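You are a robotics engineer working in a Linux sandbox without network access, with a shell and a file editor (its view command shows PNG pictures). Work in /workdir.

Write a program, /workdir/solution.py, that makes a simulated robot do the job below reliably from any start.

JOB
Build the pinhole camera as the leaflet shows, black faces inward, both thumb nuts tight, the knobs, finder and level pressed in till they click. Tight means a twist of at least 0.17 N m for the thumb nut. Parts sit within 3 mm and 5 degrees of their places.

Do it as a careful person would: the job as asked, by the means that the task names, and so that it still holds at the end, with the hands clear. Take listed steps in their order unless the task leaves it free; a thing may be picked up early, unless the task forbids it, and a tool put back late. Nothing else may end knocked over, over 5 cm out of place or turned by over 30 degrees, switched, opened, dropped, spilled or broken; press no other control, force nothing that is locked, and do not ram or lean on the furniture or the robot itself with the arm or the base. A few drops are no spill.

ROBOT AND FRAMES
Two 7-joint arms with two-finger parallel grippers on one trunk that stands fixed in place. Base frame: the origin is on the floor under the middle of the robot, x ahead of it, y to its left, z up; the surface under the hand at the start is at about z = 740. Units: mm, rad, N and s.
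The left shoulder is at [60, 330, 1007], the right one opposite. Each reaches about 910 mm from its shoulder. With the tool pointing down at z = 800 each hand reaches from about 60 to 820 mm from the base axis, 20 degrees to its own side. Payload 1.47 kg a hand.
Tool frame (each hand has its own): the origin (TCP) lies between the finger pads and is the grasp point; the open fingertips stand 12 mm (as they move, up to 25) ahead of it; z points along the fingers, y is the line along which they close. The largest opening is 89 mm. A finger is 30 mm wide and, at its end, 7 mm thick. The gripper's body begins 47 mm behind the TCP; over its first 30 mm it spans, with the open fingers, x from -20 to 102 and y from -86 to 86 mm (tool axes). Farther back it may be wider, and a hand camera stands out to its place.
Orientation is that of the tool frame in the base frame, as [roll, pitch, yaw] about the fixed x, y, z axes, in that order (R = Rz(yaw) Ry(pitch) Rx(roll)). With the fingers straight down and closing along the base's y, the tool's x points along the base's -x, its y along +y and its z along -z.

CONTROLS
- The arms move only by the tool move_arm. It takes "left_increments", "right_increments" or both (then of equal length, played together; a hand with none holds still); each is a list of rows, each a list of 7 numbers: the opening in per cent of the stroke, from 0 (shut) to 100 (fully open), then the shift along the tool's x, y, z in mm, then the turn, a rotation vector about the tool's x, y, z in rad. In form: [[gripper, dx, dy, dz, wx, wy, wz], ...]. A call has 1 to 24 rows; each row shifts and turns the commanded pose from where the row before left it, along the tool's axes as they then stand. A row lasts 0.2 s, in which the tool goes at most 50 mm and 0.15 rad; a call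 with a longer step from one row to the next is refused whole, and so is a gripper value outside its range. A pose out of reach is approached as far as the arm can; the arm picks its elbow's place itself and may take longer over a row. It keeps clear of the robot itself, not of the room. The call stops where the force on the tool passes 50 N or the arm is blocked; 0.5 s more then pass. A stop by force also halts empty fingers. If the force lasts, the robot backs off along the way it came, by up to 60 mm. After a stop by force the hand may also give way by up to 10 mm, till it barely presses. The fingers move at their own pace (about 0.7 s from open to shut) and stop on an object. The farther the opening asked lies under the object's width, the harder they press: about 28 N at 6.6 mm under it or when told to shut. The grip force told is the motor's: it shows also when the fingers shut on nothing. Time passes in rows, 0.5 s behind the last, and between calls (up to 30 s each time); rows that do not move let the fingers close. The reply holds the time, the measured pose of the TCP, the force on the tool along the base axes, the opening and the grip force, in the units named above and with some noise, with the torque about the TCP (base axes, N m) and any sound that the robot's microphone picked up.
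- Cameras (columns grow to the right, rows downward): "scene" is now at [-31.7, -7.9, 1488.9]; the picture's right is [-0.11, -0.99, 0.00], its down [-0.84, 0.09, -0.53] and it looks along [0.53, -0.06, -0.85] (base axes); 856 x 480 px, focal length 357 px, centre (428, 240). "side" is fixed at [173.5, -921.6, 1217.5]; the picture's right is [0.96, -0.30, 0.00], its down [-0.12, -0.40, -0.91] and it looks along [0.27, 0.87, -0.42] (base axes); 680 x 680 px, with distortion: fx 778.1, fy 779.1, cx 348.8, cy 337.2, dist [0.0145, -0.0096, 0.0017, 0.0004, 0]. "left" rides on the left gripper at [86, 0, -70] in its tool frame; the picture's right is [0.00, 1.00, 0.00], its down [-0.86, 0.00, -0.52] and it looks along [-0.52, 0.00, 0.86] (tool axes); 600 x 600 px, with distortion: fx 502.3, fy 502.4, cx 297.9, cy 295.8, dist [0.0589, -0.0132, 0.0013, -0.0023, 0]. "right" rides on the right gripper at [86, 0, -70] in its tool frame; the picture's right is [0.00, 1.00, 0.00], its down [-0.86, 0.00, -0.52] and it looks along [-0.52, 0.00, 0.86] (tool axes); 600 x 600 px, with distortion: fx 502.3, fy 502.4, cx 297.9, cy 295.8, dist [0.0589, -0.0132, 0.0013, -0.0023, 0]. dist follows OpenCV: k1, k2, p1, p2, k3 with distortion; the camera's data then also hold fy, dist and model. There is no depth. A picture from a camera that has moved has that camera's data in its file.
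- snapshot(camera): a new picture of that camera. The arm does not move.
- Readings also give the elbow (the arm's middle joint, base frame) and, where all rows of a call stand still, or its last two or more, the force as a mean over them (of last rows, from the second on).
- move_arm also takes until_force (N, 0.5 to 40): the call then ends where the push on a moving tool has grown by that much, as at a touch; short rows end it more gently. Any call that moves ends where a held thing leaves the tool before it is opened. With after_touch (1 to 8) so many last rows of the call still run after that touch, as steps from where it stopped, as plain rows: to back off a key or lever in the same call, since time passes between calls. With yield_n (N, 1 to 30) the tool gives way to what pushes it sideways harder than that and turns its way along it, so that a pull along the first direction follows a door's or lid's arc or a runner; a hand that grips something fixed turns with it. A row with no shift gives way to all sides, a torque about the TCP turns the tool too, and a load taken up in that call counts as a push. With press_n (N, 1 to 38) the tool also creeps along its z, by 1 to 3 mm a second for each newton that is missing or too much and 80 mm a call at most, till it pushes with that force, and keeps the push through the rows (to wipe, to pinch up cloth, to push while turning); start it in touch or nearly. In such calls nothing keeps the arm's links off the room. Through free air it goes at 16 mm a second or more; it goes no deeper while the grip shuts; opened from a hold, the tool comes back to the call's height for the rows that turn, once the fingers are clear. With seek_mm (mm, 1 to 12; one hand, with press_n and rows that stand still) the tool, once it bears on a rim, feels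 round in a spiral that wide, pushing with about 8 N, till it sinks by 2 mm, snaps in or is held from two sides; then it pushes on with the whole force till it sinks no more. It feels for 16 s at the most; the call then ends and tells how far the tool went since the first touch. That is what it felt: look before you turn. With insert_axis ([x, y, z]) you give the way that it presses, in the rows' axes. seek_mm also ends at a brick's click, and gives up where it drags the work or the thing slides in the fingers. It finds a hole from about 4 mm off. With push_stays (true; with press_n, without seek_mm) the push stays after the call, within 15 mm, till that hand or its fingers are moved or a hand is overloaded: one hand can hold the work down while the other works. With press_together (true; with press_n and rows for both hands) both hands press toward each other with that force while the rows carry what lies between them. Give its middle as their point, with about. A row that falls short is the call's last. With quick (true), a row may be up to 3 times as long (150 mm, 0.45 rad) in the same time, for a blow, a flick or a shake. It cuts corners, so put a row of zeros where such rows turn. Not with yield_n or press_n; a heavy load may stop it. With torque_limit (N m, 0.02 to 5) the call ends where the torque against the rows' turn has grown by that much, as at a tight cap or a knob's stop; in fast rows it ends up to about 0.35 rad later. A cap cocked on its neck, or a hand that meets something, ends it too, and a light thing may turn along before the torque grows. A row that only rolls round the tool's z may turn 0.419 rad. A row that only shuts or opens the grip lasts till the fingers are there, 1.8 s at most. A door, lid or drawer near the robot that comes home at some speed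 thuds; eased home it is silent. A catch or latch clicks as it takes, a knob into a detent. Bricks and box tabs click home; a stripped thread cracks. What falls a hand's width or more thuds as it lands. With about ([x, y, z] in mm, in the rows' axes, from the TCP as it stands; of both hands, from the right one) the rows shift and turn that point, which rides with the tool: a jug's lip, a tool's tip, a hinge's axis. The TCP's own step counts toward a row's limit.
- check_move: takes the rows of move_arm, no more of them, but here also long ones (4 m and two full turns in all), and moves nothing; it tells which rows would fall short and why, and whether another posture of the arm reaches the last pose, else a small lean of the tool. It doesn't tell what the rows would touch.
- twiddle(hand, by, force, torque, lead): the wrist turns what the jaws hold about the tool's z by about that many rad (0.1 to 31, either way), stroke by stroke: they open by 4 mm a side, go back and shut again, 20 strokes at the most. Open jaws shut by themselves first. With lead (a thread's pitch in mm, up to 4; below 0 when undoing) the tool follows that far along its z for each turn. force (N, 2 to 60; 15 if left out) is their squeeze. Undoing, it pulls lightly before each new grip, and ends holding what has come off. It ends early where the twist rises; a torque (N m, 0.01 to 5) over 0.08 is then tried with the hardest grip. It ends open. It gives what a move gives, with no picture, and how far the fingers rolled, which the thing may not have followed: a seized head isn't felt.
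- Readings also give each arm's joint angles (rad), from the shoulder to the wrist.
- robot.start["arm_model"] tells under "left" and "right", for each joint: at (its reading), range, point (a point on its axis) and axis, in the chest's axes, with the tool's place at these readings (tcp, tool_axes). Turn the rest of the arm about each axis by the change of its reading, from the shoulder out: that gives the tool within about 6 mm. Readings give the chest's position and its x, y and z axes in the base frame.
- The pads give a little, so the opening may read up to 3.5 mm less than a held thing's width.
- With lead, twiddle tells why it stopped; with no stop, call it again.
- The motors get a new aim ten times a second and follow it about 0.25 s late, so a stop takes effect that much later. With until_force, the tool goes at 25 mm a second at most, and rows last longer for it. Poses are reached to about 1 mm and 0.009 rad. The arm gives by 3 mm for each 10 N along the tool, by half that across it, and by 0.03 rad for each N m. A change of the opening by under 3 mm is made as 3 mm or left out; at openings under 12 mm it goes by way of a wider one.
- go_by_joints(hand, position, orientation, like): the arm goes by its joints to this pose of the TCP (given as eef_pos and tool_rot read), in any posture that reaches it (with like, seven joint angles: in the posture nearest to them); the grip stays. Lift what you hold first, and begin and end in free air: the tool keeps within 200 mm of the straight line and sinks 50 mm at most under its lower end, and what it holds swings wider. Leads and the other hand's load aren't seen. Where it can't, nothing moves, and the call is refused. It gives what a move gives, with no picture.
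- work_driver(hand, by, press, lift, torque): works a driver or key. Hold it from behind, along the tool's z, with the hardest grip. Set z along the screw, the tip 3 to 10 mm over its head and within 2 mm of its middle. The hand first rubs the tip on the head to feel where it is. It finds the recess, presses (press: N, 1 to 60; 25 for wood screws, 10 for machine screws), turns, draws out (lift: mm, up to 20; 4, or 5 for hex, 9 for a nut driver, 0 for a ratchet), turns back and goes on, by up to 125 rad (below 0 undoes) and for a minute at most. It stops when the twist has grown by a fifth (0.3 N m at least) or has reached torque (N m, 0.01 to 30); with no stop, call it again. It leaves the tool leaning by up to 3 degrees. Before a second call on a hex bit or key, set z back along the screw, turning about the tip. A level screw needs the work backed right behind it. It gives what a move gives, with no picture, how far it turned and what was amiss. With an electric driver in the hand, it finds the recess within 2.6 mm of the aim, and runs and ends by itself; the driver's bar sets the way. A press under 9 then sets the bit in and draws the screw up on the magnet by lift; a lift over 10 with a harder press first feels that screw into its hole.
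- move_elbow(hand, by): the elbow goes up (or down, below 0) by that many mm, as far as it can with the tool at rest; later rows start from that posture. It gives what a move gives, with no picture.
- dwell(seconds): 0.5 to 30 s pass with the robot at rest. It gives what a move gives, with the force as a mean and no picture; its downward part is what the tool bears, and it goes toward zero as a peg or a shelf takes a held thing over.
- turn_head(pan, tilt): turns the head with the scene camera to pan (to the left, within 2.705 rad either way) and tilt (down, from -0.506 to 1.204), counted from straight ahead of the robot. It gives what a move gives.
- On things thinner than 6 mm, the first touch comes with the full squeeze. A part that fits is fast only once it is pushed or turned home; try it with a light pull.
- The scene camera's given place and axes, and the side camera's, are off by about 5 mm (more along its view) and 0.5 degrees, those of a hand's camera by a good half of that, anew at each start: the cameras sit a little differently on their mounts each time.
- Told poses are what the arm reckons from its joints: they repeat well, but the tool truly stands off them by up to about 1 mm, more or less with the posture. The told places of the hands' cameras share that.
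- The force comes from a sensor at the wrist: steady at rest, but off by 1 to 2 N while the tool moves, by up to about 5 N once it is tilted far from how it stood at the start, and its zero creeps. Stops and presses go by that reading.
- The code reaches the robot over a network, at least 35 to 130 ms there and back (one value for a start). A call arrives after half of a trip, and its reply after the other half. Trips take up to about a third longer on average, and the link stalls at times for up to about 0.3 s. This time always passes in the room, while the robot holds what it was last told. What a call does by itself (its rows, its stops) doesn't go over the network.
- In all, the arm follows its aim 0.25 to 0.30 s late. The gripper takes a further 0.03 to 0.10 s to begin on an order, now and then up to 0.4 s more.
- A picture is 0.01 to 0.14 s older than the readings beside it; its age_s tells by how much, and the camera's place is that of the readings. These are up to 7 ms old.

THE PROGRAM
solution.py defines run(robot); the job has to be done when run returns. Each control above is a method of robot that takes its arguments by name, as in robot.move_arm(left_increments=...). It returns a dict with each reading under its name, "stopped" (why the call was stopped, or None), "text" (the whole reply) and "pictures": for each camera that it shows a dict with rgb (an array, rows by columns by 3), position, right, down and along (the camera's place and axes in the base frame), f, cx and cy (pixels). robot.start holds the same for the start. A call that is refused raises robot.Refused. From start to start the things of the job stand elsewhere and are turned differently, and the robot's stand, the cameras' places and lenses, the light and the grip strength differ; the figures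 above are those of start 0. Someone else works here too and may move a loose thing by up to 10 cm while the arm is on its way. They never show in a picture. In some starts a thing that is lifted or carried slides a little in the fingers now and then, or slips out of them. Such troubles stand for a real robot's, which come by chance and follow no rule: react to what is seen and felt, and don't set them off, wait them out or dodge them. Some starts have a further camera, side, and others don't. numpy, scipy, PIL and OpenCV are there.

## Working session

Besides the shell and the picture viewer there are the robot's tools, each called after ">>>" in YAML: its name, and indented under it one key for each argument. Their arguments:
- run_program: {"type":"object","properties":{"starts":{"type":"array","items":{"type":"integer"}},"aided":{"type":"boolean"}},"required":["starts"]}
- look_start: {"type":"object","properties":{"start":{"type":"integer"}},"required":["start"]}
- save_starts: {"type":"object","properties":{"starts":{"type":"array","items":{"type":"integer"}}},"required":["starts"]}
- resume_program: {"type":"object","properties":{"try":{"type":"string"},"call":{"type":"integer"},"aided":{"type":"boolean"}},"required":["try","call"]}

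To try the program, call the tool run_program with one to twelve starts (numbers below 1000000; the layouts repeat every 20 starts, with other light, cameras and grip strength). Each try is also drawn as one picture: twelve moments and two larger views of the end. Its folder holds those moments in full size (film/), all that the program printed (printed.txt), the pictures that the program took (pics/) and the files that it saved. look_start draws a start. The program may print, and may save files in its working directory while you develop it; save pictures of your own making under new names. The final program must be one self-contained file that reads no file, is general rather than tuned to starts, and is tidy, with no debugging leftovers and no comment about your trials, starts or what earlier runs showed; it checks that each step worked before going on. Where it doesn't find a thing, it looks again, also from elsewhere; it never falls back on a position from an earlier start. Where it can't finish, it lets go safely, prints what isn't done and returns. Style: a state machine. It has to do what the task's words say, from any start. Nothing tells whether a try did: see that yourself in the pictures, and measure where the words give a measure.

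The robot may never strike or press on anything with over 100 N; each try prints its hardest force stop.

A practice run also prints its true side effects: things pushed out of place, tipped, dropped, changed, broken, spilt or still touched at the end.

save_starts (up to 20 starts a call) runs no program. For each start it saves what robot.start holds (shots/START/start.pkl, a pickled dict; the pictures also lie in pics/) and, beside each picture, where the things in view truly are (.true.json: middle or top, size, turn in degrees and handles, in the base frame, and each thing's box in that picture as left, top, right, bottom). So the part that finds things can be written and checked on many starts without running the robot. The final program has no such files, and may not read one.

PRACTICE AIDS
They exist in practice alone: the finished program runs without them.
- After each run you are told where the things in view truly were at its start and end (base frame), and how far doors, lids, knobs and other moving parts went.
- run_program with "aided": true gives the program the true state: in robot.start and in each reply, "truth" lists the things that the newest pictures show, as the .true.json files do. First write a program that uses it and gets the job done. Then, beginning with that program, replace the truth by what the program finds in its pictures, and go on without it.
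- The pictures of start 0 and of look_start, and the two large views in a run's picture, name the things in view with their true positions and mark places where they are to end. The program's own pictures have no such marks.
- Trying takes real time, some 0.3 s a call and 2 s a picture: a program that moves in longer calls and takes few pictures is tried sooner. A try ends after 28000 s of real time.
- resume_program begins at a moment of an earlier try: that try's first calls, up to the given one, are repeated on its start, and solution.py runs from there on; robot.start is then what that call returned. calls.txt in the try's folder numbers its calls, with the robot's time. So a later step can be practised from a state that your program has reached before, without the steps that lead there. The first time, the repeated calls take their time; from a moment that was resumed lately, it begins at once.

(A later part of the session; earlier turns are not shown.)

View /workdir/v/a.png

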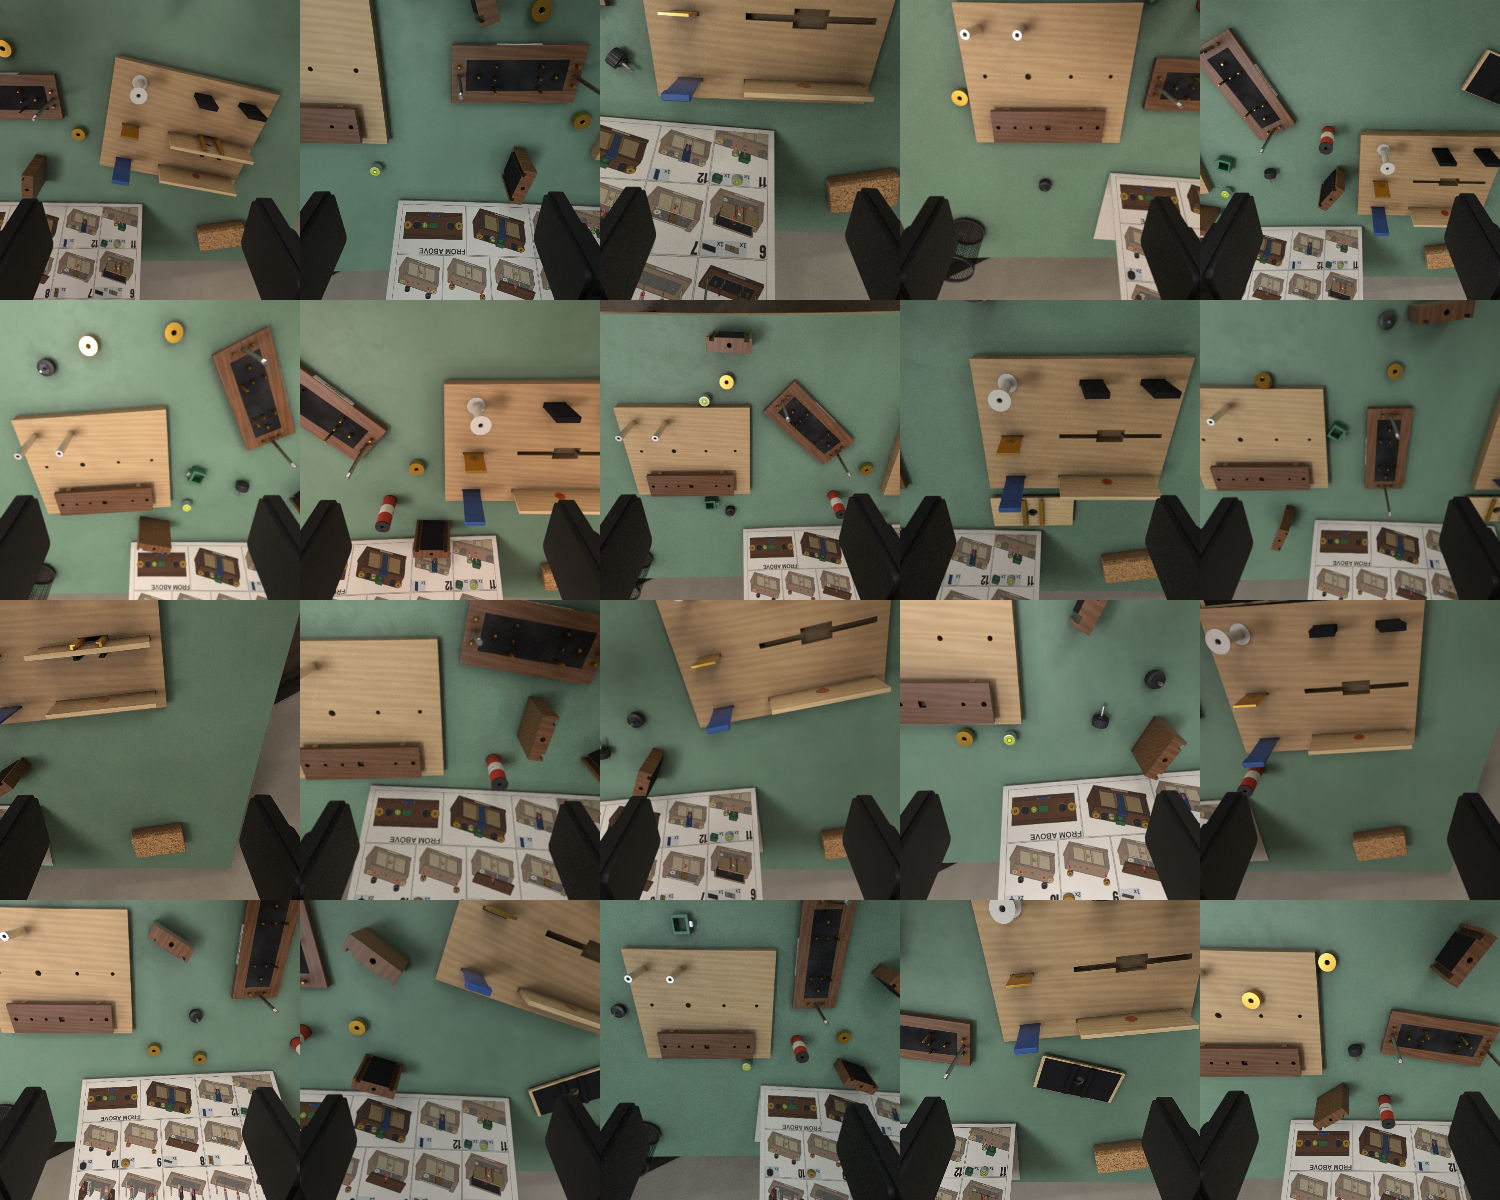

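```bash
cd /workdir; ls; ls dev
```

```text
dev
pics
runs
shots
solution.py
start0
v
Tf.pkl
Tt.pkl
base_fit.pkl
ex1.py
ex2.py
ex3.py
ex4.py
exlib.py
lib0.py
m1.py
m2.py
m3.py
m4.py
m5.py
m6.py
mounts0.pkl
p00_head.py
p01_geom.py
p02_shape.py
p03_parts.py
p04_view.py
show.py
tr1.py
```

```bash
cd /workdir/dev; cat p00_head.py p01_geom.py p02_shape.py
```

```text
"""Builds the pinhole camera kit with two arms.

Parts are found by fitting their solid models to the edges in the hand cameras' pictures. Each
part is measured again in the fingers, set on its place under force control and checked. A
state machine walks through the leaflet's steps. Units: mm, rad, N; poses are 4 x 4 matrices.
"""
import itertools
import math

import cv2
import numpy as np
from scipy.spatial.transform import Rotation

cv2.setNumThreads(1)

TABLE = 740.0
HANDS = ("left", "right")
UP = np.array([0.0, 0.0, 1.0])


# ---------------------------------------------------------------- geometry

def rot(vector):
    return cv2.Rodrigues(np.asarray(vector, float))[0]


def rotvec(matrix):
    return Rotation.from_matrix(matrix[:3, :3]).as_rotvec()


def pose(position=(0, 0, 0), rotation=None):
    T = np.eye(4)
    T[:3, 3] = position
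    if rotation is not None:
        T[:3, :3] = rotation
    return T


def shift(x=0.0, y=0.0, z=0.0):
    return pose((x, y, z))


def turn(x=0.0, y=0.0, z=0.0):
    return pose(rotation=rot((x, y, z)))


def inv(T):
    return pose(-T[:3, :3].T @ T[:3, 3], T[:3, :3].T)


def apply(T, points):
    return np.asarray(points, float) @ T[:3, :3].T + T[:3, 3]


def unit(v):
    return v / (np.linalg.norm(v, axis=-1, keepdims=True) + 1e-12)


def norm(v):
    return float(np.linalg.norm(v))


def yaw_of(T):
    return math.atan2(T[1, 0], T[0, 0])


def wrap(angle):
    return (angle + math.pi) % (2 * math.pi) - math.pi


def angle_between(a, b):
    return math.acos(max(-1.0, min(1.0, float(unit(a) @ unit(b)))))


def apart(A, B):
    """Distance and angle between two poses."""
    return norm(A[:3, 3] - B[:3, 3]), norm(rotvec(A[:3, :3].T @ B[:3, :3]))


def cross(a, b):
    return np.stack([a[..., 1] * b[..., 2] - a[..., 2] * b[..., 1],
                     a[..., 2] * b[..., 0] - a[..., 0] * b[..., 2],
                     a[..., 0] * b[..., 1] - a[..., 1] * b[..., 0]], -1)


# ---------------------------------------------------------------- solid models

PAINT = {name: i for i, name in enumerate((
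    "mat", "walnut", "pine", "black", "brass", "white", "red", "blue", "green", "lime", "steel"))}


def box(x, y, z, paint):
    """A box by its ranges; a single number is a width about zero."""
    spans = [(-v / 2, v / 2) if np.isscalar(v) else sorted(v) for v in (x, y, z)]
    return ("box", np.array(spans, float).T, paint)


def cyl(diameter, z, paint, at=(0.0, 0.0)):
    """A cylinder along z."""
    return ("cyl", np.array([at[0], at[1], diameter / 2, z[0], z[1]], float), paint)


def segment(a, b, step):
    a, b = np.asarray(a, float), np.asarray(b, float)
    n = max(1, int(round(norm(b - a) / step)))
    t = (np.arange(n) + 0.5) / n
    return a + t[:, None] * (b - a), np.tile(unit(b - a), (n, 1))


def circle(centre, radius, step, axis=2):
    n = max(10, int(round(2 * math.pi * radius / step)))
    a = np.arange(n) * 2 * math.pi / n
    e = np.eye(3)
    u, v = e[(axis + 1) % 3], e[(axis + 2) % 3]
    c, s = np.cos(a)[:, None], np.sin(a)[:, None]
    return np.asarray(centre, float) + radius * (c * u + s * v), c * v - s * u


class Shape:
    """A union of boxes and cylinders, with sample points on the edges that a camera sees.

    discs are holes or spots (centre, diameter, axis, paint); lines are further edges.
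    """

    def __init__(self, solids, discs=(), lines=(), step=2.5):
        self.solids, self.discs, self.lines, self.step = list(solids), list(discs), list(lines), step
        self.boxes = np.array([s[1] for s in solids if s[0] == "box"]).reshape(-1, 2, 3)
        self.cyls = np.array([s[1] for s in solids if s[0] == "cyl"]).reshape(-1, 5)
        self.paints = np.array([PAINT[s[2]] for kind in ("box", "cyl")
                                for s in solids if s[0] == kind])
        self.bounds = np.array(list(self.boxes) + [
            [[x - r, y - r, z0], [x + r, y + r, z1]] for x, y, r, z0, z1 in self.cyls])
        self.lo, self.hi = self.bounds[:, 0].min(0), self.bounds[:, 1].max(0)
        self.middle, self.radius = (self.lo + self.hi) / 2, norm(self.hi - self.lo) / 2
        edges = [self._real(*e) for e in self._solid_edges()]
        edges += [circle(c, d / 2, step * 0.6, axis) for c, d, axis, _ in discs]
        edges += [segment(a, b, step) for a, b in lines]
        self.points = np.vstack([e[0] for e in edges])
        self.tangents = np.vstack([e[1] for e in edges])
        self._skin = None

    def _solid_edges(self):
        e = np.eye(3)
        for k, span in enumerate(self.boxes):
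            for a, i, j in itertools.product(range(3), (0, 1), (0, 1)):
                b, c = (a + 1) % 3, (a + 2) % 3
                if span[1, a] - span[0, a] > 1.2:
                    corner = span[i, b] * e[b] + span[j, c] * e[c]
                    P, D = segment(corner + span[0, a] * e[a], corner + span[1, a] * e[a],
                                   self.step)
                    yield P, D, (2 * i - 1) * e[b], (2 * j - 1) * e[c], self.paints[k]
        for k, (x, y, r, z0, z1) in enumerate(self.cyls):
            for z, way in ((z0, -UP), (z1, UP)):
                P, D = circle((x, y, z), r, self.step * 0.8)
                yield P, D, way, cross(D, UP), self.paints[len(self.boxes) + k]

    def _real(self, P, D, n1, n2, paint):
        """Drops the samples that are buried or lie on a flat seam between like colours."""
        outer, side1, side2 = (self.paint_at(P + 0.08 * d) for d in (n1 + n2, n1 - n2, n2 - n1))
        seam = (outer < 0) & ((side1 == paint) | (side2 == paint))
        buried = (side1 >= 0) & (side2 >= 0)
        return P[~seam & ~buried], D[~seam & ~buried]

    @property
    def skin(self):
        """Points spread over the surface, with their normals (scaled by area) and paints."""
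        if self._skin is None:
            size = self.hi - self.lo
            step = math.sqrt(2 * (size @ np.roll(size, 1)) / 700)
            parts = [(P, N, np.full(len(P), paint)) for P, N, paint in self._faces(step)]
            P, N, paints = (np.concatenate(column) for column in zip(*parts))
            for centre, diameter, _, paint in self.discs:
                paints[np.linalg.norm(P - centre, axis=1) < diameter / 2] = PAINT[paint]
            keep = self.paint_at(P + 0.05 * unit(N)) < 0
            self._skin = P[keep], N[keep], paints[keep]
        return self._skin

    def _faces(self, step):
        def cells(lo, hi):
            n = max(1, int(round((hi - lo) / step)))
            return lo + (np.arange(n) + 0.5) * (hi - lo) / n, (hi - lo) / n

        for k, span in enumerate(self.boxes):
            for a, side in itertools.product(range(3), (0, 1)):
                b, c = (a + 1) % 3, (a + 2) % 3
                (u, du), (v, dv) = cells(*span[:, b]), cells(*span[:, c])
                P = np.zeros((len(u) * len(v), 3))
                P[:, a], P[:, b], P[:, c] = span[side, a], np.repeat(u, len(v)), np.tile(v, len(u))
                if min(du, dv) > 0.5:
                    yield P, np.tile(np.eye(3)[a] * (2 * side - 1) * du * dv, (len(P), 1)), self.paints[k]
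        for k, (x, y, r, z0, z1) in enumerate(self.cyls, len(self.boxes)):
            ring, along = circle((x, y, 0), r, step)
            heights, dz = cells(z0, z1)
            for z in heights:
                yield ring + z * UP, cross(along, UP) * dz * 2 * math.pi * r / len(ring), self.paints[k]
            radii, dr = cells(0, r)
            for radius, (z, way) in itertools.product(radii, ((z0, -UP), (z1, UP))):
                P = circle((x, y, z), radius, step)[0]
                yield P, np.tile(way * dr * 2 * math.pi * radius / len(P), (len(P), 1)), self.paints[k]

    def placed(self, T):
        """The solids and discs of this shape under a pose made of quarter turns about z."""
        solids = []
        for kind, data, paint in self.solids:
            if kind == "box":
                solids.append((kind, np.sort(apply(T, data), 0), paint))
            else:
                x, y, z = apply(T, (data[0], data[1], 0))
                solids.append((kind, np.array([x, y, data[2], data[3] + z, data[4] + z]), paint))
        discs = [(apply(T, c), d, int(np.abs(T[:3, axis]).argmax()), paint)
                 for c, d, axis, paint in self.discs]
        return solids, discs, [apply(T, line) for line in self.lines]

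    def lowest(self, R):
        """How far the shape reaches under its origin when turned by R."""
        down = -R[2]
        depths = [np.maximum(self.boxes[:, 0] * down, self.boxes[:, 1] * down).sum(1),
                  self.cyls[:, :2] @ down[:2] + self.cyls[:, 2] * norm(down[:2])
                  + np.maximum(self.cyls[:, 3] * down[2], self.cyls[:, 4] * down[2])]
        return float(np.concatenate(depths).max())

    def paint_at(self, P):
        """The paint of the solid that holds each point, or -1."""
        Q = P[:, None]
        inside = [((Q > self.boxes[:, 0]) & (Q < self.boxes[:, 1])).all(2),
                  (((Q[..., :2] - self.cyls[:, :2]) ** 2).sum(2) < self.cyls[:, 2] ** 2)
                  & (Q[..., 2] > self.cyls[:, 3]) & (Q[..., 2] < self.cyls[:, 4])]
        inside = np.hstack(inside)
        return np.where(inside.any(1), self.paints[inside.argmax(1)], -1)

    def edges(self, eye):
        """Edge points and their tangents, with the cylinders' outlines as seen from eye."""
        points, tangents = [self.points], [self.tangents]
        for x, y, r, z0, z1 in self.cyls:
            dx, dy = eye[0] - x, eye[1] - y
            far = math.hypot(dx, dy)
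            if far > 1.5 * r and z1 - z0 > 2:
                for side in (-1, 1):
                    a = math.atan2(dy, dx) + side * math.acos(r / far)
                    px, py = x + r * math.cos(a), y + r * math.sin(a)
                    P, D = segment((px, py, z0), (px, py, z1), self.step)
                    points.append(P)
                    tangents.append(D)
        return np.vstack(points), np.vstack(tangents)

    def cast(self, eye, rays, grow=0.0):
        """Where the rays eye + t * ray first meet the shape: t (inf for none) and paint."""
        rays = np.where(np.abs(rays) < 1e-9, 1e-9, rays).astype(np.float32)
        over = 1 / rays
        hits = []
        if len(self.boxes):
            near, far = -np.inf, np.inf
            for a in range(3):
                t0 = (self.boxes[:, 0, a] - grow - eye[a]).astype(np.float32)[:, None] * over[:, a]
                t1 = (self.boxes[:, 1, a] + grow - eye[a]).astype(np.float32)[:, None] * over[:, a]
                near = np.maximum(near, np.minimum(t0, t1))
                far = np.minimum(far, np.maximum(t0, t1))
            hits.append(np.where((near < far) & (far > 0), near, np.inf))
        if len(self.cyls):
            x, y, r, z0, z1 = (self.cyls - [eye[0], eye[1], -grow, eye[2] + grow,
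                                            eye[2] - grow]).T[..., None].astype(np.float32)
            flat = rays[:, 0] ** 2 + rays[:, 1] ** 2
            mid = (x * rays[:, 0] + y * rays[:, 1]) / flat
            left = r * r - (x * rays[:, 1] - y * rays[:, 0]) ** 2 / flat
            half = np.sqrt(np.maximum(left, 0) / flat)
            t0, t1 = z0 * over[:, 2], z1 * over[:, 2]
            near = np.maximum(mid - half, np.minimum(t0, t1))
            far = np.minimum(mid + half, np.maximum(t0, t1))
            hits.append(np.where((left > 0) & (near < far) & (far > 0), near, np.inf))
        hits = np.vstack(hits)
        first = hits.argmin(0)
        return hits[first, np.arange(len(rays))], self.paints[first]

    def distance(self, P):
        """How far each point is from the shape; below zero inside it."""
        x, y, z = P.T
        lo, hi, c = self.boxes[:, 0, :, None], self.boxes[:, 1, :, None], self.cyls[:, :, None]
        a, b, d = (np.maximum(lo[:, i] - p, p - hi[:, i]) for i, p in enumerate((x, y, z)))
        radial = np.hypot(x - c[:, 0], y - c[:, 1]) - c[:, 2]
        a, b = np.vstack([a, radial]), np.vstack([b, np.full_like(radial, -1e3)])
        d = np.vstack([d, np.maximum(c[:, 3] - z, z - c[:, 4])])
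        outside = np.sqrt(np.maximum(a, 0) ** 2 + np.maximum(b, 0) ** 2 + np.maximum(d, 0) ** 2)
        return (outside + np.minimum(np.maximum(np.maximum(a, b), d), 0)).min(0)
```

```bash
cd /workdir/dev; cat p03_parts.py p04_view.py
```

```text
# ---------------------------------------------------------------- the kit
# A part's frame is that of the finished camera: x to the right as seen from the front, y to the
# back, z up from the part's seat.

DECK, WALL, POST = 14.0, 70.0, 101.0
LID = DECK + WALL + 8.0
QUARTER = math.pi / 2
BOTH = (-1, 1)


def hole(x, y, z, diameter, axis=2, paint="black"):
    return (np.array([x, y, z], float), diameter, axis, paint)


def base_shape():
    solids = [box(179.1, 79.0, (0, DECK), "walnut"), box(139.4, 43.2, (DECK, DECK + 0.1), "black"),
              box(60.2, (-39.8, -39.5), (2, DECK - 2), "white")]
    pins = ((80, 13, 9.5, 3.4), (80, -13, 9.5, 3.4), (53, 0, 10, 3), (31, -15.2, 14, 2.5),
            (31, 2, 14, 2.5), (31, 16, 30, 2.6))
    for k in BOTH:
        solids += [cyl(d, (DECK, DECK + h), "brass", (k * x, y)) for x, y, h, d in pins]
        solids.append(cyl(5.5, (DECK, POST - 0.5), "steel", (k * 80, 0)))
    return Shape(solids)


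def block_shape():
    solids = [box((-10, 5), 65.8, (0, WALL), "walnut"), box((5, 10), 43, (0, WALL), "walnut"),
              box((10, 10.1), 42, (2, WALL - 1), "black")]
    solids += [box((5, 10), (k * 28.5, k * 32.9), (0, WALL), "walnut") for k in BOTH]
    holes = [hole(0, 0, WALL, 7), hole(0, 0, 0, 7)] + [hole(0, k * 13, 0, 6) for k in BOTH]
    return Shape(solids, holes, step=2.0)


def panel_shape(front):
    """A side panel, lined with black on its +y face; the front one has rails on both faces."""
    solids = [box(148.6, 5.8, (0, 69.7), "pine"), box(138, (2.9, 3.0), (2, 68.7), "black")]
    if not front:
        return Shape(solids, [hole(0, y, 35, 17, 1, "red") for y in (-2.9, 3.0)], step=2.0)
    for k, (way, paint) in itertools.product(BOTH, ((-1, "brass"), (1, "black"))):
        solids += [box((k * 15.5, k * 18.9), (way * 2.9, way * 7), (0, 66), paint),
                   box((k * 12, k * 18.9), (way * 7, way * 9), (0, 66), paint)]
    return Shape(solids, [hole(0, y, 35, 17.8, 1, "steel") for y in (-2.9, 3.0)], step=2.0)


def top_shape():
    holes = [hole(k * 80, 0, z, 7) for k in BOTH for z in (0, 8)]
    holes += [hole(k * 53, 0, z, 5.3) for k in BOTH for z in (0, 8)] + [hole(27.5, 0, 8, 5.3)]
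    corners = [(4.55 * a, 4.55 * b, 8) for a, b in ((-1, -1), (1, -1), (1, 1), (-1, 1))]
    return Shape([box(180, 55.8, (0, 8), "walnut")], holes,
                 list(zip(corners, corners[1:] + corners[:1])), step=2.0)


def finder_shape():
    solids = [box(27, 18, (0, 4.6), "green"), box(27, 18, (23.2, 25.7), "green"),
              box(7.5, 7.5, (-5, 0), "steel")]
    solids += [box((k * 9.3, k * 13.5), 18, (4.6, 23.2), "green") for k in BOTH]
    return Shape(solids, step=1.2)


def tube(layers, bore):
    """Coaxial cylinders (diameter, top, paint), one on the other, with a bore through them."""
    bottoms = [0] + [top for _, top, _ in layers]
    return Shape([cyl(d, (z, top), paint) for z, (d, top, paint) in zip(bottoms, layers)],
                 [hole(0, 0, 0, bore), hole(0, 0, bottoms[-1], bore)], step=1.5)


class Jaw:
    """A way to pinch a part: along its x (0) or y (1), over width, on faces that are rectangles
    (u0, u1, z0, z1), with the fingers aimed at one of the points aims (u, z)."""

    def __init__(self, axis, width, faces, aims, cost=0.0):
        self.axis, self.width, self.faces, self.aims, self.cost = axis, width, faces, aims, cost


class Kind:
    """A sort of thing.

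    tints: the paints that show where it is. rests: how it can lie, as turns from upright.
    spin: its likeness under turns about z (1, 2 or 0 for round). entry: heights over its seat
    where it meets something to go on or into. fall: how far over its seat it may be let go.
    """

    def __init__(self, name, shape, tints, rests=((0, 0, 0),), spin=1, ends_alike=False,
                 jaws=(), entry=(), fall=0.0):
        self.name, self.shape, self.spin, self.jaws = name, shape, spin, jaws
        self.tints = [PAINT[t] for t in tints.split()]
        self.rests = [rot(r) for r in rests]
        self.ends_alike, self.entry, self.fall = ends_alike, entry, fall

    def likenesses(self):
        """The poses in which it looks as it does at rest."""
        count = self.spin or 24
        spins = [turn(z=2 * math.pi * i / count) for i in range(count)]
        if self.ends_alike:
            spins += [shift(z=self.shape.hi[2]) @ turn(y=math.pi) @ S for S in spins]
        return spins


UPRIGHT, OVER = (0, 0, 0), (math.pi, 0, 0)
BACK, FACE = (-QUARTER, 0, 0), (QUARTER, 0, 0)
LEFT, RIGHT = (0, -QUARTER, 0), (0, QUARTER, 0)


def rod_jaw(width, height):
    return Jaw(1, width, [(-1, 1, 0, height)], [(0, height), (0, height - 9), (0, height / 2)])


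def slab_jaws(axis, thickness, width, height):
    """Across a slab's faces at its top, or across its narrow sides."""
    aims = [(0, height), (0, height - 10), (0, height / 2), (0, 12)]
    return (Jaw(axis, thickness, [(-width / 2, width / 2, 0, height)], aims[:2]),
            Jaw(1 - axis, width, [(-thickness / 2, thickness / 2, 0, height)], aims, 1.5))


PANEL_EDGES = Jaw(2, 69.7, [(-74, 74, -3, 3)], [(-56, 0), (56, 0), (0, 0)], 1.0)
KINDS = {kind.name: kind for kind in (
    Kind("rack", Shape([box(279.7, 209.7, (0, 22), "pine")], step=4), "pine"),
    Kind("tray", Shape([box(249.9, 209.8, (0, 18), "pine")],
                       [hole(x, -10, 18, d) for x, d in ((-95, 6), (-35, 6), (30, 9.4), (95, 6))],
                       step=4), "pine"),
    Kind("leaflet", Shape([box(423.8, (0, 2), (0, 303), "white")], step=8), "white",
         rests=((-math.radians(30), 0, 0),)),
    Kind("base", base_shape(), "walnut black"),
    Kind("roller", tube([(10.2, 64, "steel")], 4.7), "white", (UPRIGHT, RIGHT), 0, True,
         [rod_jaw(10, 64)], (30,), 6),
    Kind("baffle", Shape([box(7.9, 28.8, (0, 68.5), "black")], step=1.5), "black",
         (UPRIGHT, RIGHT, BACK), 2, False, slab_jaws(0, 8, 29, 68.5), (14,), 6),
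    Kind("film roll", tube([(24.7, 1.5, "black"), (24.4, 23.5, "red"), (24.4, 41.5, "white"),
                            (24.4, 63.5, "red"), (24.7, 65, "steel")], 6.3),
         "red", (UPRIGHT, RIGHT), 0, True, [rod_jaw(25, 65)], (10,), 3),
    Kind("spool", tube([(25, 1.3, "white"), (12, 63.5, "white"), (25, 64.8, "white")], 6),
         "white", (UPRIGHT, RIGHT), 0, True,
         [Jaw(1, 25, [(-1, 1, 52, 65)], [(0, 65)]), Jaw(1, 12, [(-1, 1, 2, 63)], [(0, 36)], 1.0)],
         (10,), 3),
    Kind("end block", block_shape(), "walnut", (UPRIGHT, LEFT, RIGHT, BACK, FACE), 1, False,
         (Jaw(1, 66, [(-10, 10, 0, 70)], [(0, 70), (0, 58), (0, 35), (0, 12)]),
          Jaw(0, 20, [(-21, 21, 0, 70)], [(0, 70), (0, 35), (-33, 35), (33, 35)], 1.0)),
         (POST - DECK, 9.5), 2),
    Kind("front panel", panel_shape(True), "pine black", (UPRIGHT, BACK, FACE), 1, False,
         (Jaw(1, 18, [(-19, -12, 0, 66), (12, 19, 0, 66)], [(0, 70)]), PANEL_EDGES), (WALL,), 2),
    Kind("window panel", panel_shape(False), "pine black", (UPRIGHT, BACK, FACE), 1, False,
         (Jaw(1, 6, [(-74, 74, 0, 70)], [(0, 70)]), PANEL_EDGES), (WALL,), 2),
    Kind("pinhole plate", Shape([box(29.9, 2.4, (0, 68.7), "brass")], step=1.5), "brass",
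         (UPRIGHT, BACK), 2, False, slab_jaws(1, 2.5, 30, 68.7), (66,), 18),
    Kind("top plate", top_shape(), "walnut", (UPRIGHT, OVER), 1, False,
         [Jaw(1, 56, [(-90, 90, 0, 8)], [(0, 8), (-60, 4), (60, 4)])], (POST - DECK - WALL,), 1),
    Kind("thumb nut", Shape([cyl(25, (3.3, 14), "brass"), cyl(14, (0, 3.3), "brass")],
                            [hole(0, 0, 14, 7), hole(0, 0, 0, 7)], step=1.2), "brass",
         (UPRIGHT, (0, 0.85, 0), RIGHT), 0, False, [Jaw(1, 25, [(-1, 1, 3.3, 14)], [(0, 14), (0, 8)])],
         (POST - LID,)),
    Kind("knob", Shape([cyl(24.4, (3, 15.8), "black"), cyl(13.8, (0, 3), "black"),
                        cyl(3.8, (-15, 0), "steel")], step=1.2), "black", (RIGHT, OVER), 0, False,
         [Jaw(1, 24.4, [(-1, 1, 3, 15.8)], [(0, 9.5), (0, 15.8), (0, 20)])], (15,), 4),
    Kind("level", Shape([cyl(18.2, (0, 12), "steel"), cyl(4, (-5, 0), "steel")],
                        [hole(0, 0, 12, 15.5, paint="lime")], step=1.2), "lime",
         (UPRIGHT, RIGHT, OVER), 0, False, [Jaw(1, 18.2, [(-1, 1, 0, 12)], [(0, 12), (-4, 12), (0, 6)])],
         (5,), 1),
    Kind("finder", finder_shape(), "green", (BACK, UPRIGHT, RIGHT, OVER), 2, False,
         (Jaw(0, 27, [(-9, 9, 0, 25.7)], [(0, 25.7), (0, 19), (0, 13)]),
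          Jaw(1, 18, [(-13.5, 13.5, 0, 25.7)], [(0, 25.7), (-4, 25.7), (0, 13)])), (5,), 1),
    Kind("shutter", Shape([box(29.7, 3.1, (0, 83.5), "blue"), box(29.6, 7.4, (83.5, 96), "blue")],
                          step=1.5), "blue", (UPRIGHT, BACK), 2, False,
         (Jaw(1, 7.5, [(-15, 15, 83.5, 96)], [(0, 96)]),
          Jaw(0, 30, [(-2, 2, 0, 96)], [(0, 96), (0, 86), (0, 48), (0, 20)], 1.5)), (66,), 6),
)}

# Where the kit's holders keep their parts, in the holder's frame.
SLOTS = {
    "rack": [("baffle", shift(x, -75, 4) @ turn(z=QUARTER)) for x in (-95, -15)]
    + [("spool", shift(95, -75, 22)), ("front panel", shift(-50, 5, 4)),
       ("window panel", shift(-50, 80, 4)), ("pinhole plate", shift(95, 5, 4)),
       ("shutter", shift(95, 80, 4))],
    "tray": [("roller", shift(x, -75, 18)) for x in (35, 95)] + [("top plate", shift(0, 67.3, 28))],
}

# The leaflet's steps in their order: each part with its seat in the base's frame.
STEPS = (
    [("roller", shift(k * 31, 16, DECK)) for k in BOTH]
    + [("baffle", shift(k * 31, -6.6, DECK)) for k in BOTH]
    + [("film roll", shift(-53, 0, DECK)), ("spool", shift(53, 0, DECK)),
       ("end block", shift(-80, 0, DECK)), ("end block", shift(80, 0, DECK) @ turn(z=math.pi)),
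       ("front panel", shift(0, -25, DECK)), ("window panel", shift(0, 25, DECK) @ turn(z=math.pi)),
       ("pinhole plate", shift(0, -20, DECK)), ("top plate", shift(0, 0, DECK + WALL))]
    + [("thumb nut", shift(k * 80, 0, LID)) for k in BOTH]
    + [("knob", shift(k * 53, 0, LID)) for k in BOTH]
    + [("level", shift(27.5, 0, LID)), ("finder", shift(0, 0, LID)), ("shutter", shift(0, -30, DECK))])


# ---------------------------------------------------------------- pictures and edge fitting

LINEAR = ((np.arange(256) / 255) ** 2.2).astype(np.float32)


class View:
    """One picture with its camera's pose; blinds are (shape, pose) that hide things in it."""

    def __init__(self, picture, mount_error=None):
        self.rgb = np.asarray(picture["rgb"])
        axes = np.column_stack([picture["right"], picture["down"], picture["along"]])
        self.told = pose(picture["position"], Rotation.from_matrix(axes).as_matrix())
        self.T = self.told if mount_error is None else self.told @ mount_error
        self.focal = np.array([picture["f"], picture.get("fy", picture["f"])], float)
        self.centre = np.array([picture["cx"], picture["cy"]], float)
        self.dist = np.asarray(picture.get("dist", np.zeros(5)), float)
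        self.size = np.array(self.rgb.shape[1::-1])
        self.blinds = []
        self._tones = None

    @property
    def eye(self):
        return self.T[:3, 3]

    @property
    def tones(self):
        """The picture in linear light, smoothed a little and scaled to a middle of one."""
        if self._tones is None:
            smooth = cv2.GaussianBlur(LINEAR[self.rgb], (0, 0), 0.7)
            self._tones = smooth / max(0.03, np.median(smooth[::8, ::8, 1]))
        return self._tones

    def _bend(self, x, y):
        k1, k2, p1, p2, k3 = self.dist
        r2 = np.minimum(x * x + y * y, 2.0)
        k = 1 + r2 * (k1 + r2 * (k2 + r2 * k3))
        return (x * k + 2 * p1 * x * y + p2 * (r2 + 2 * x * x),
                y * k + p1 * (r2 + 2 * y * y) + 2 * p2 * x * y)

    def project(self, P):
        C = (np.asarray(P, float) - self.eye) @ self.T[:3, :3]
        depth = np.maximum(C[..., 2], 1.0)
        return np.stack(self._bend(C[..., 0] / depth, C[..., 1] / depth), -1) * self.focal + self.centre

    def rays(self, pixels):
        goal = (np.asarray(pixels, float) - self.centre) / self.focal
        q = goal.copy()
        for _ in range(4):
            q += goal - np.stack(self._bend(q[..., 0], q[..., 1]), -1)
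        return np.concatenate([q, np.ones_like(q[..., :1])], -1) @ self.T[:3, :3].T

    def on_level(self, pixels, z):
        rays = self.rays(pixels)
        return self.eye + rays * ((z - self.eye[2]) / np.minimum(rays[..., 2], -1e-3))[..., None]

    def within(self, pixels, margin=4):
        return ((pixels >= margin) & (pixels < self.size - margin)).all(-1)

    def sees(self, P, solids=(), grow=0.0):
        """Which points lie in the picture with nothing of solids or the blinds before them."""
        seen = self.within(self.project(P))
        rays = P - self.eye
        reach = 1 - 0.5 / np.linalg.norm(rays, axis=1)
        for group, margin in ((solids, grow), (self.blinds, 0.0)):
            for shape, T in group:
                eye = (self.eye - T[:3, 3]) @ T[:3, :3]
                seen &= shape.cast(eye, rays @ T[:3, :3], margin - 0.03)[0] > reach
        return seen

    def outline(self, shape, T, others=()):
        """The visible edge samples of a shape at pose T: points and tangents in its frame."""
        P, D = shape.edges(apply(inv(T), self.eye))
        W = apply(T, P)
        seen = self.sees(W, [(shape, T)])
        seen[seen] = self.sees(W[seen], others, 0.4)
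        seen &= np.abs((unit(W - self.eye) * (D @ T[:3, :3].T)).sum(1)) < 0.985
        return P[seen], D[seen]

    def normals(self, W, D):
        """Pixels of world points and the unit normals there of edges that run along D."""
        pixels = self.project(W)
        along = unit(self.project(W + 0.2 * D) - pixels)
        return pixels, np.stack([-along[..., 1], along[..., 0]], -1)

    def steps(self, pixels, normals, reach):
        """Colour steps across each edge: the offsets and strengths of the four clearest."""
        s = np.arange(-reach - 2, reach + 3, dtype=np.float32)
        along = np.stack([normals[:, 1], -normals[:, 0]], -1)
        profile = 0
        for side in (-1.3, 0.0, 1.3):
            at = ((pixels + side * along)[:, None] + s[:, None] * normals[:, None]).astype(np.float32)
            profile = profile + cv2.remap(self.tones, at, None, cv2.INTER_CUBIC,
                                          borderMode=cv2.BORDER_REPLICATE) / 3
        slope = np.linalg.norm(profile[:, 2:] - profile[:, :-2], axis=2) / 2
        before, here, after = slope[:, :-2], slope[:, 1:-1], slope[:, 2:]
        peak = (here >= before) & (here > after)
        offset = s[2:-2] + 0.5 * (before - after) / np.minimum(before - 2 * here + after, -1e-6)
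        strength = np.where(peak, 50 * here / (np.abs(profile[:, 2:-2].mean(2)) + 0.06) ** 0.7, 0)
        best = np.argsort(-strength, 1)[:, :4]
        return np.take_along_axis(offset, best, 1), np.take_along_axis(strength, best, 1)


class Track:
    """A shape's edge samples in one view, with the steps found near them."""

    def __init__(self, view, shape, T, others, reach):
        self.view = view
        self.P, D = view.outline(shape, T, others)
        if len(self.P):
            self.pixels, self.normals = view.normals(apply(T, self.P), D @ T[:3, :3].T)
            self.offsets, self.strengths = view.steps(self.pixels, self.normals, reach)

    def match(self, T, width):
        """World points, misses in pixels, weights, and how a miss grows with a point's shift."""
        view, W = self.view, apply(T, self.P)
        moved = ((view.project(W) - self.pixels) * self.normals).sum(1)
        misses = moved[:, None] - self.offsets
        clear = np.clip((self.strengths - EDGE_NOISE) / (2 * EDGE_NOISE), 0, 1)
        clear = clear * np.sqrt(self.strengths / (self.strengths.max(1, keepdims=True) + 1e-6))
        weights = clear / (1 + (misses / width) ** 2) ** 2
        pick = (np.arange(len(W)), weights.argmax(1))
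        C = (W - view.eye) @ view.T[:3, :3]
        g = self.normals * view.focal / C[:, 2:]
        g = np.column_stack([g, -(g * C[:, :2]).sum(1) / C[:, 2]]) @ view.T[:3, :3].T
        return W, misses[pick], weights[pick], g


EDGE_NOISE = 2.2
COARSE, FINE = (12, 7, 4, 3), (5, 3)


def twist(step, frame, about):
    """The world motion for a step (shift, turn) along the axes of frame about a point."""
    R = rot(frame @ step[3:])
    return pose(about - R @ about + frame @ step[:3], R)


def fit(shape, T, views, freedom, frame=np.eye(3), about=None, others=(), reaches=FINE):
    """Fits a shape's pose to the edges in views.

    freedom holds the spreads allowed for shifts along and turns about the axes of frame.
    Returns the pose, the share of its edges that the pictures bear out, and their number.
    """
    about = apply(T, shape.middle) if about is None else about
    stiffness = 1 / np.maximum(np.asarray(freedom, float), 1e-6) ** 2
    start, total, tracks = T, np.zeros(6), []
    for reach in reaches:
        tracks = [t for t in (Track(v, shape, T, others, reach) for v in views) if len(t.P)]
        if not tracks:
            return start, 0.0, 0
        for width in (0.7 * reach, 0.45 * reach, 0.3 * reach):
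            H, b = np.diag(stiffness), stiffness * total
            for track in tracks:
                W, miss, weight, g = track.match(T, width)
                J = np.hstack([g @ frame, cross(W - about - frame @ total[:3], g) @ frame])
                weight = weight / (0.5 * width) ** 2 / 3
                H, b = H + (J.T * weight) @ J, b + J.T @ (weight * miss)
            total = total - np.linalg.solve(H, b)
            T = twist(total, frame, about) @ start
    weights = np.concatenate([t.match(T, 1.5)[2] for t in tracks])
    return T, float(weights.mean()), len(weights)
```

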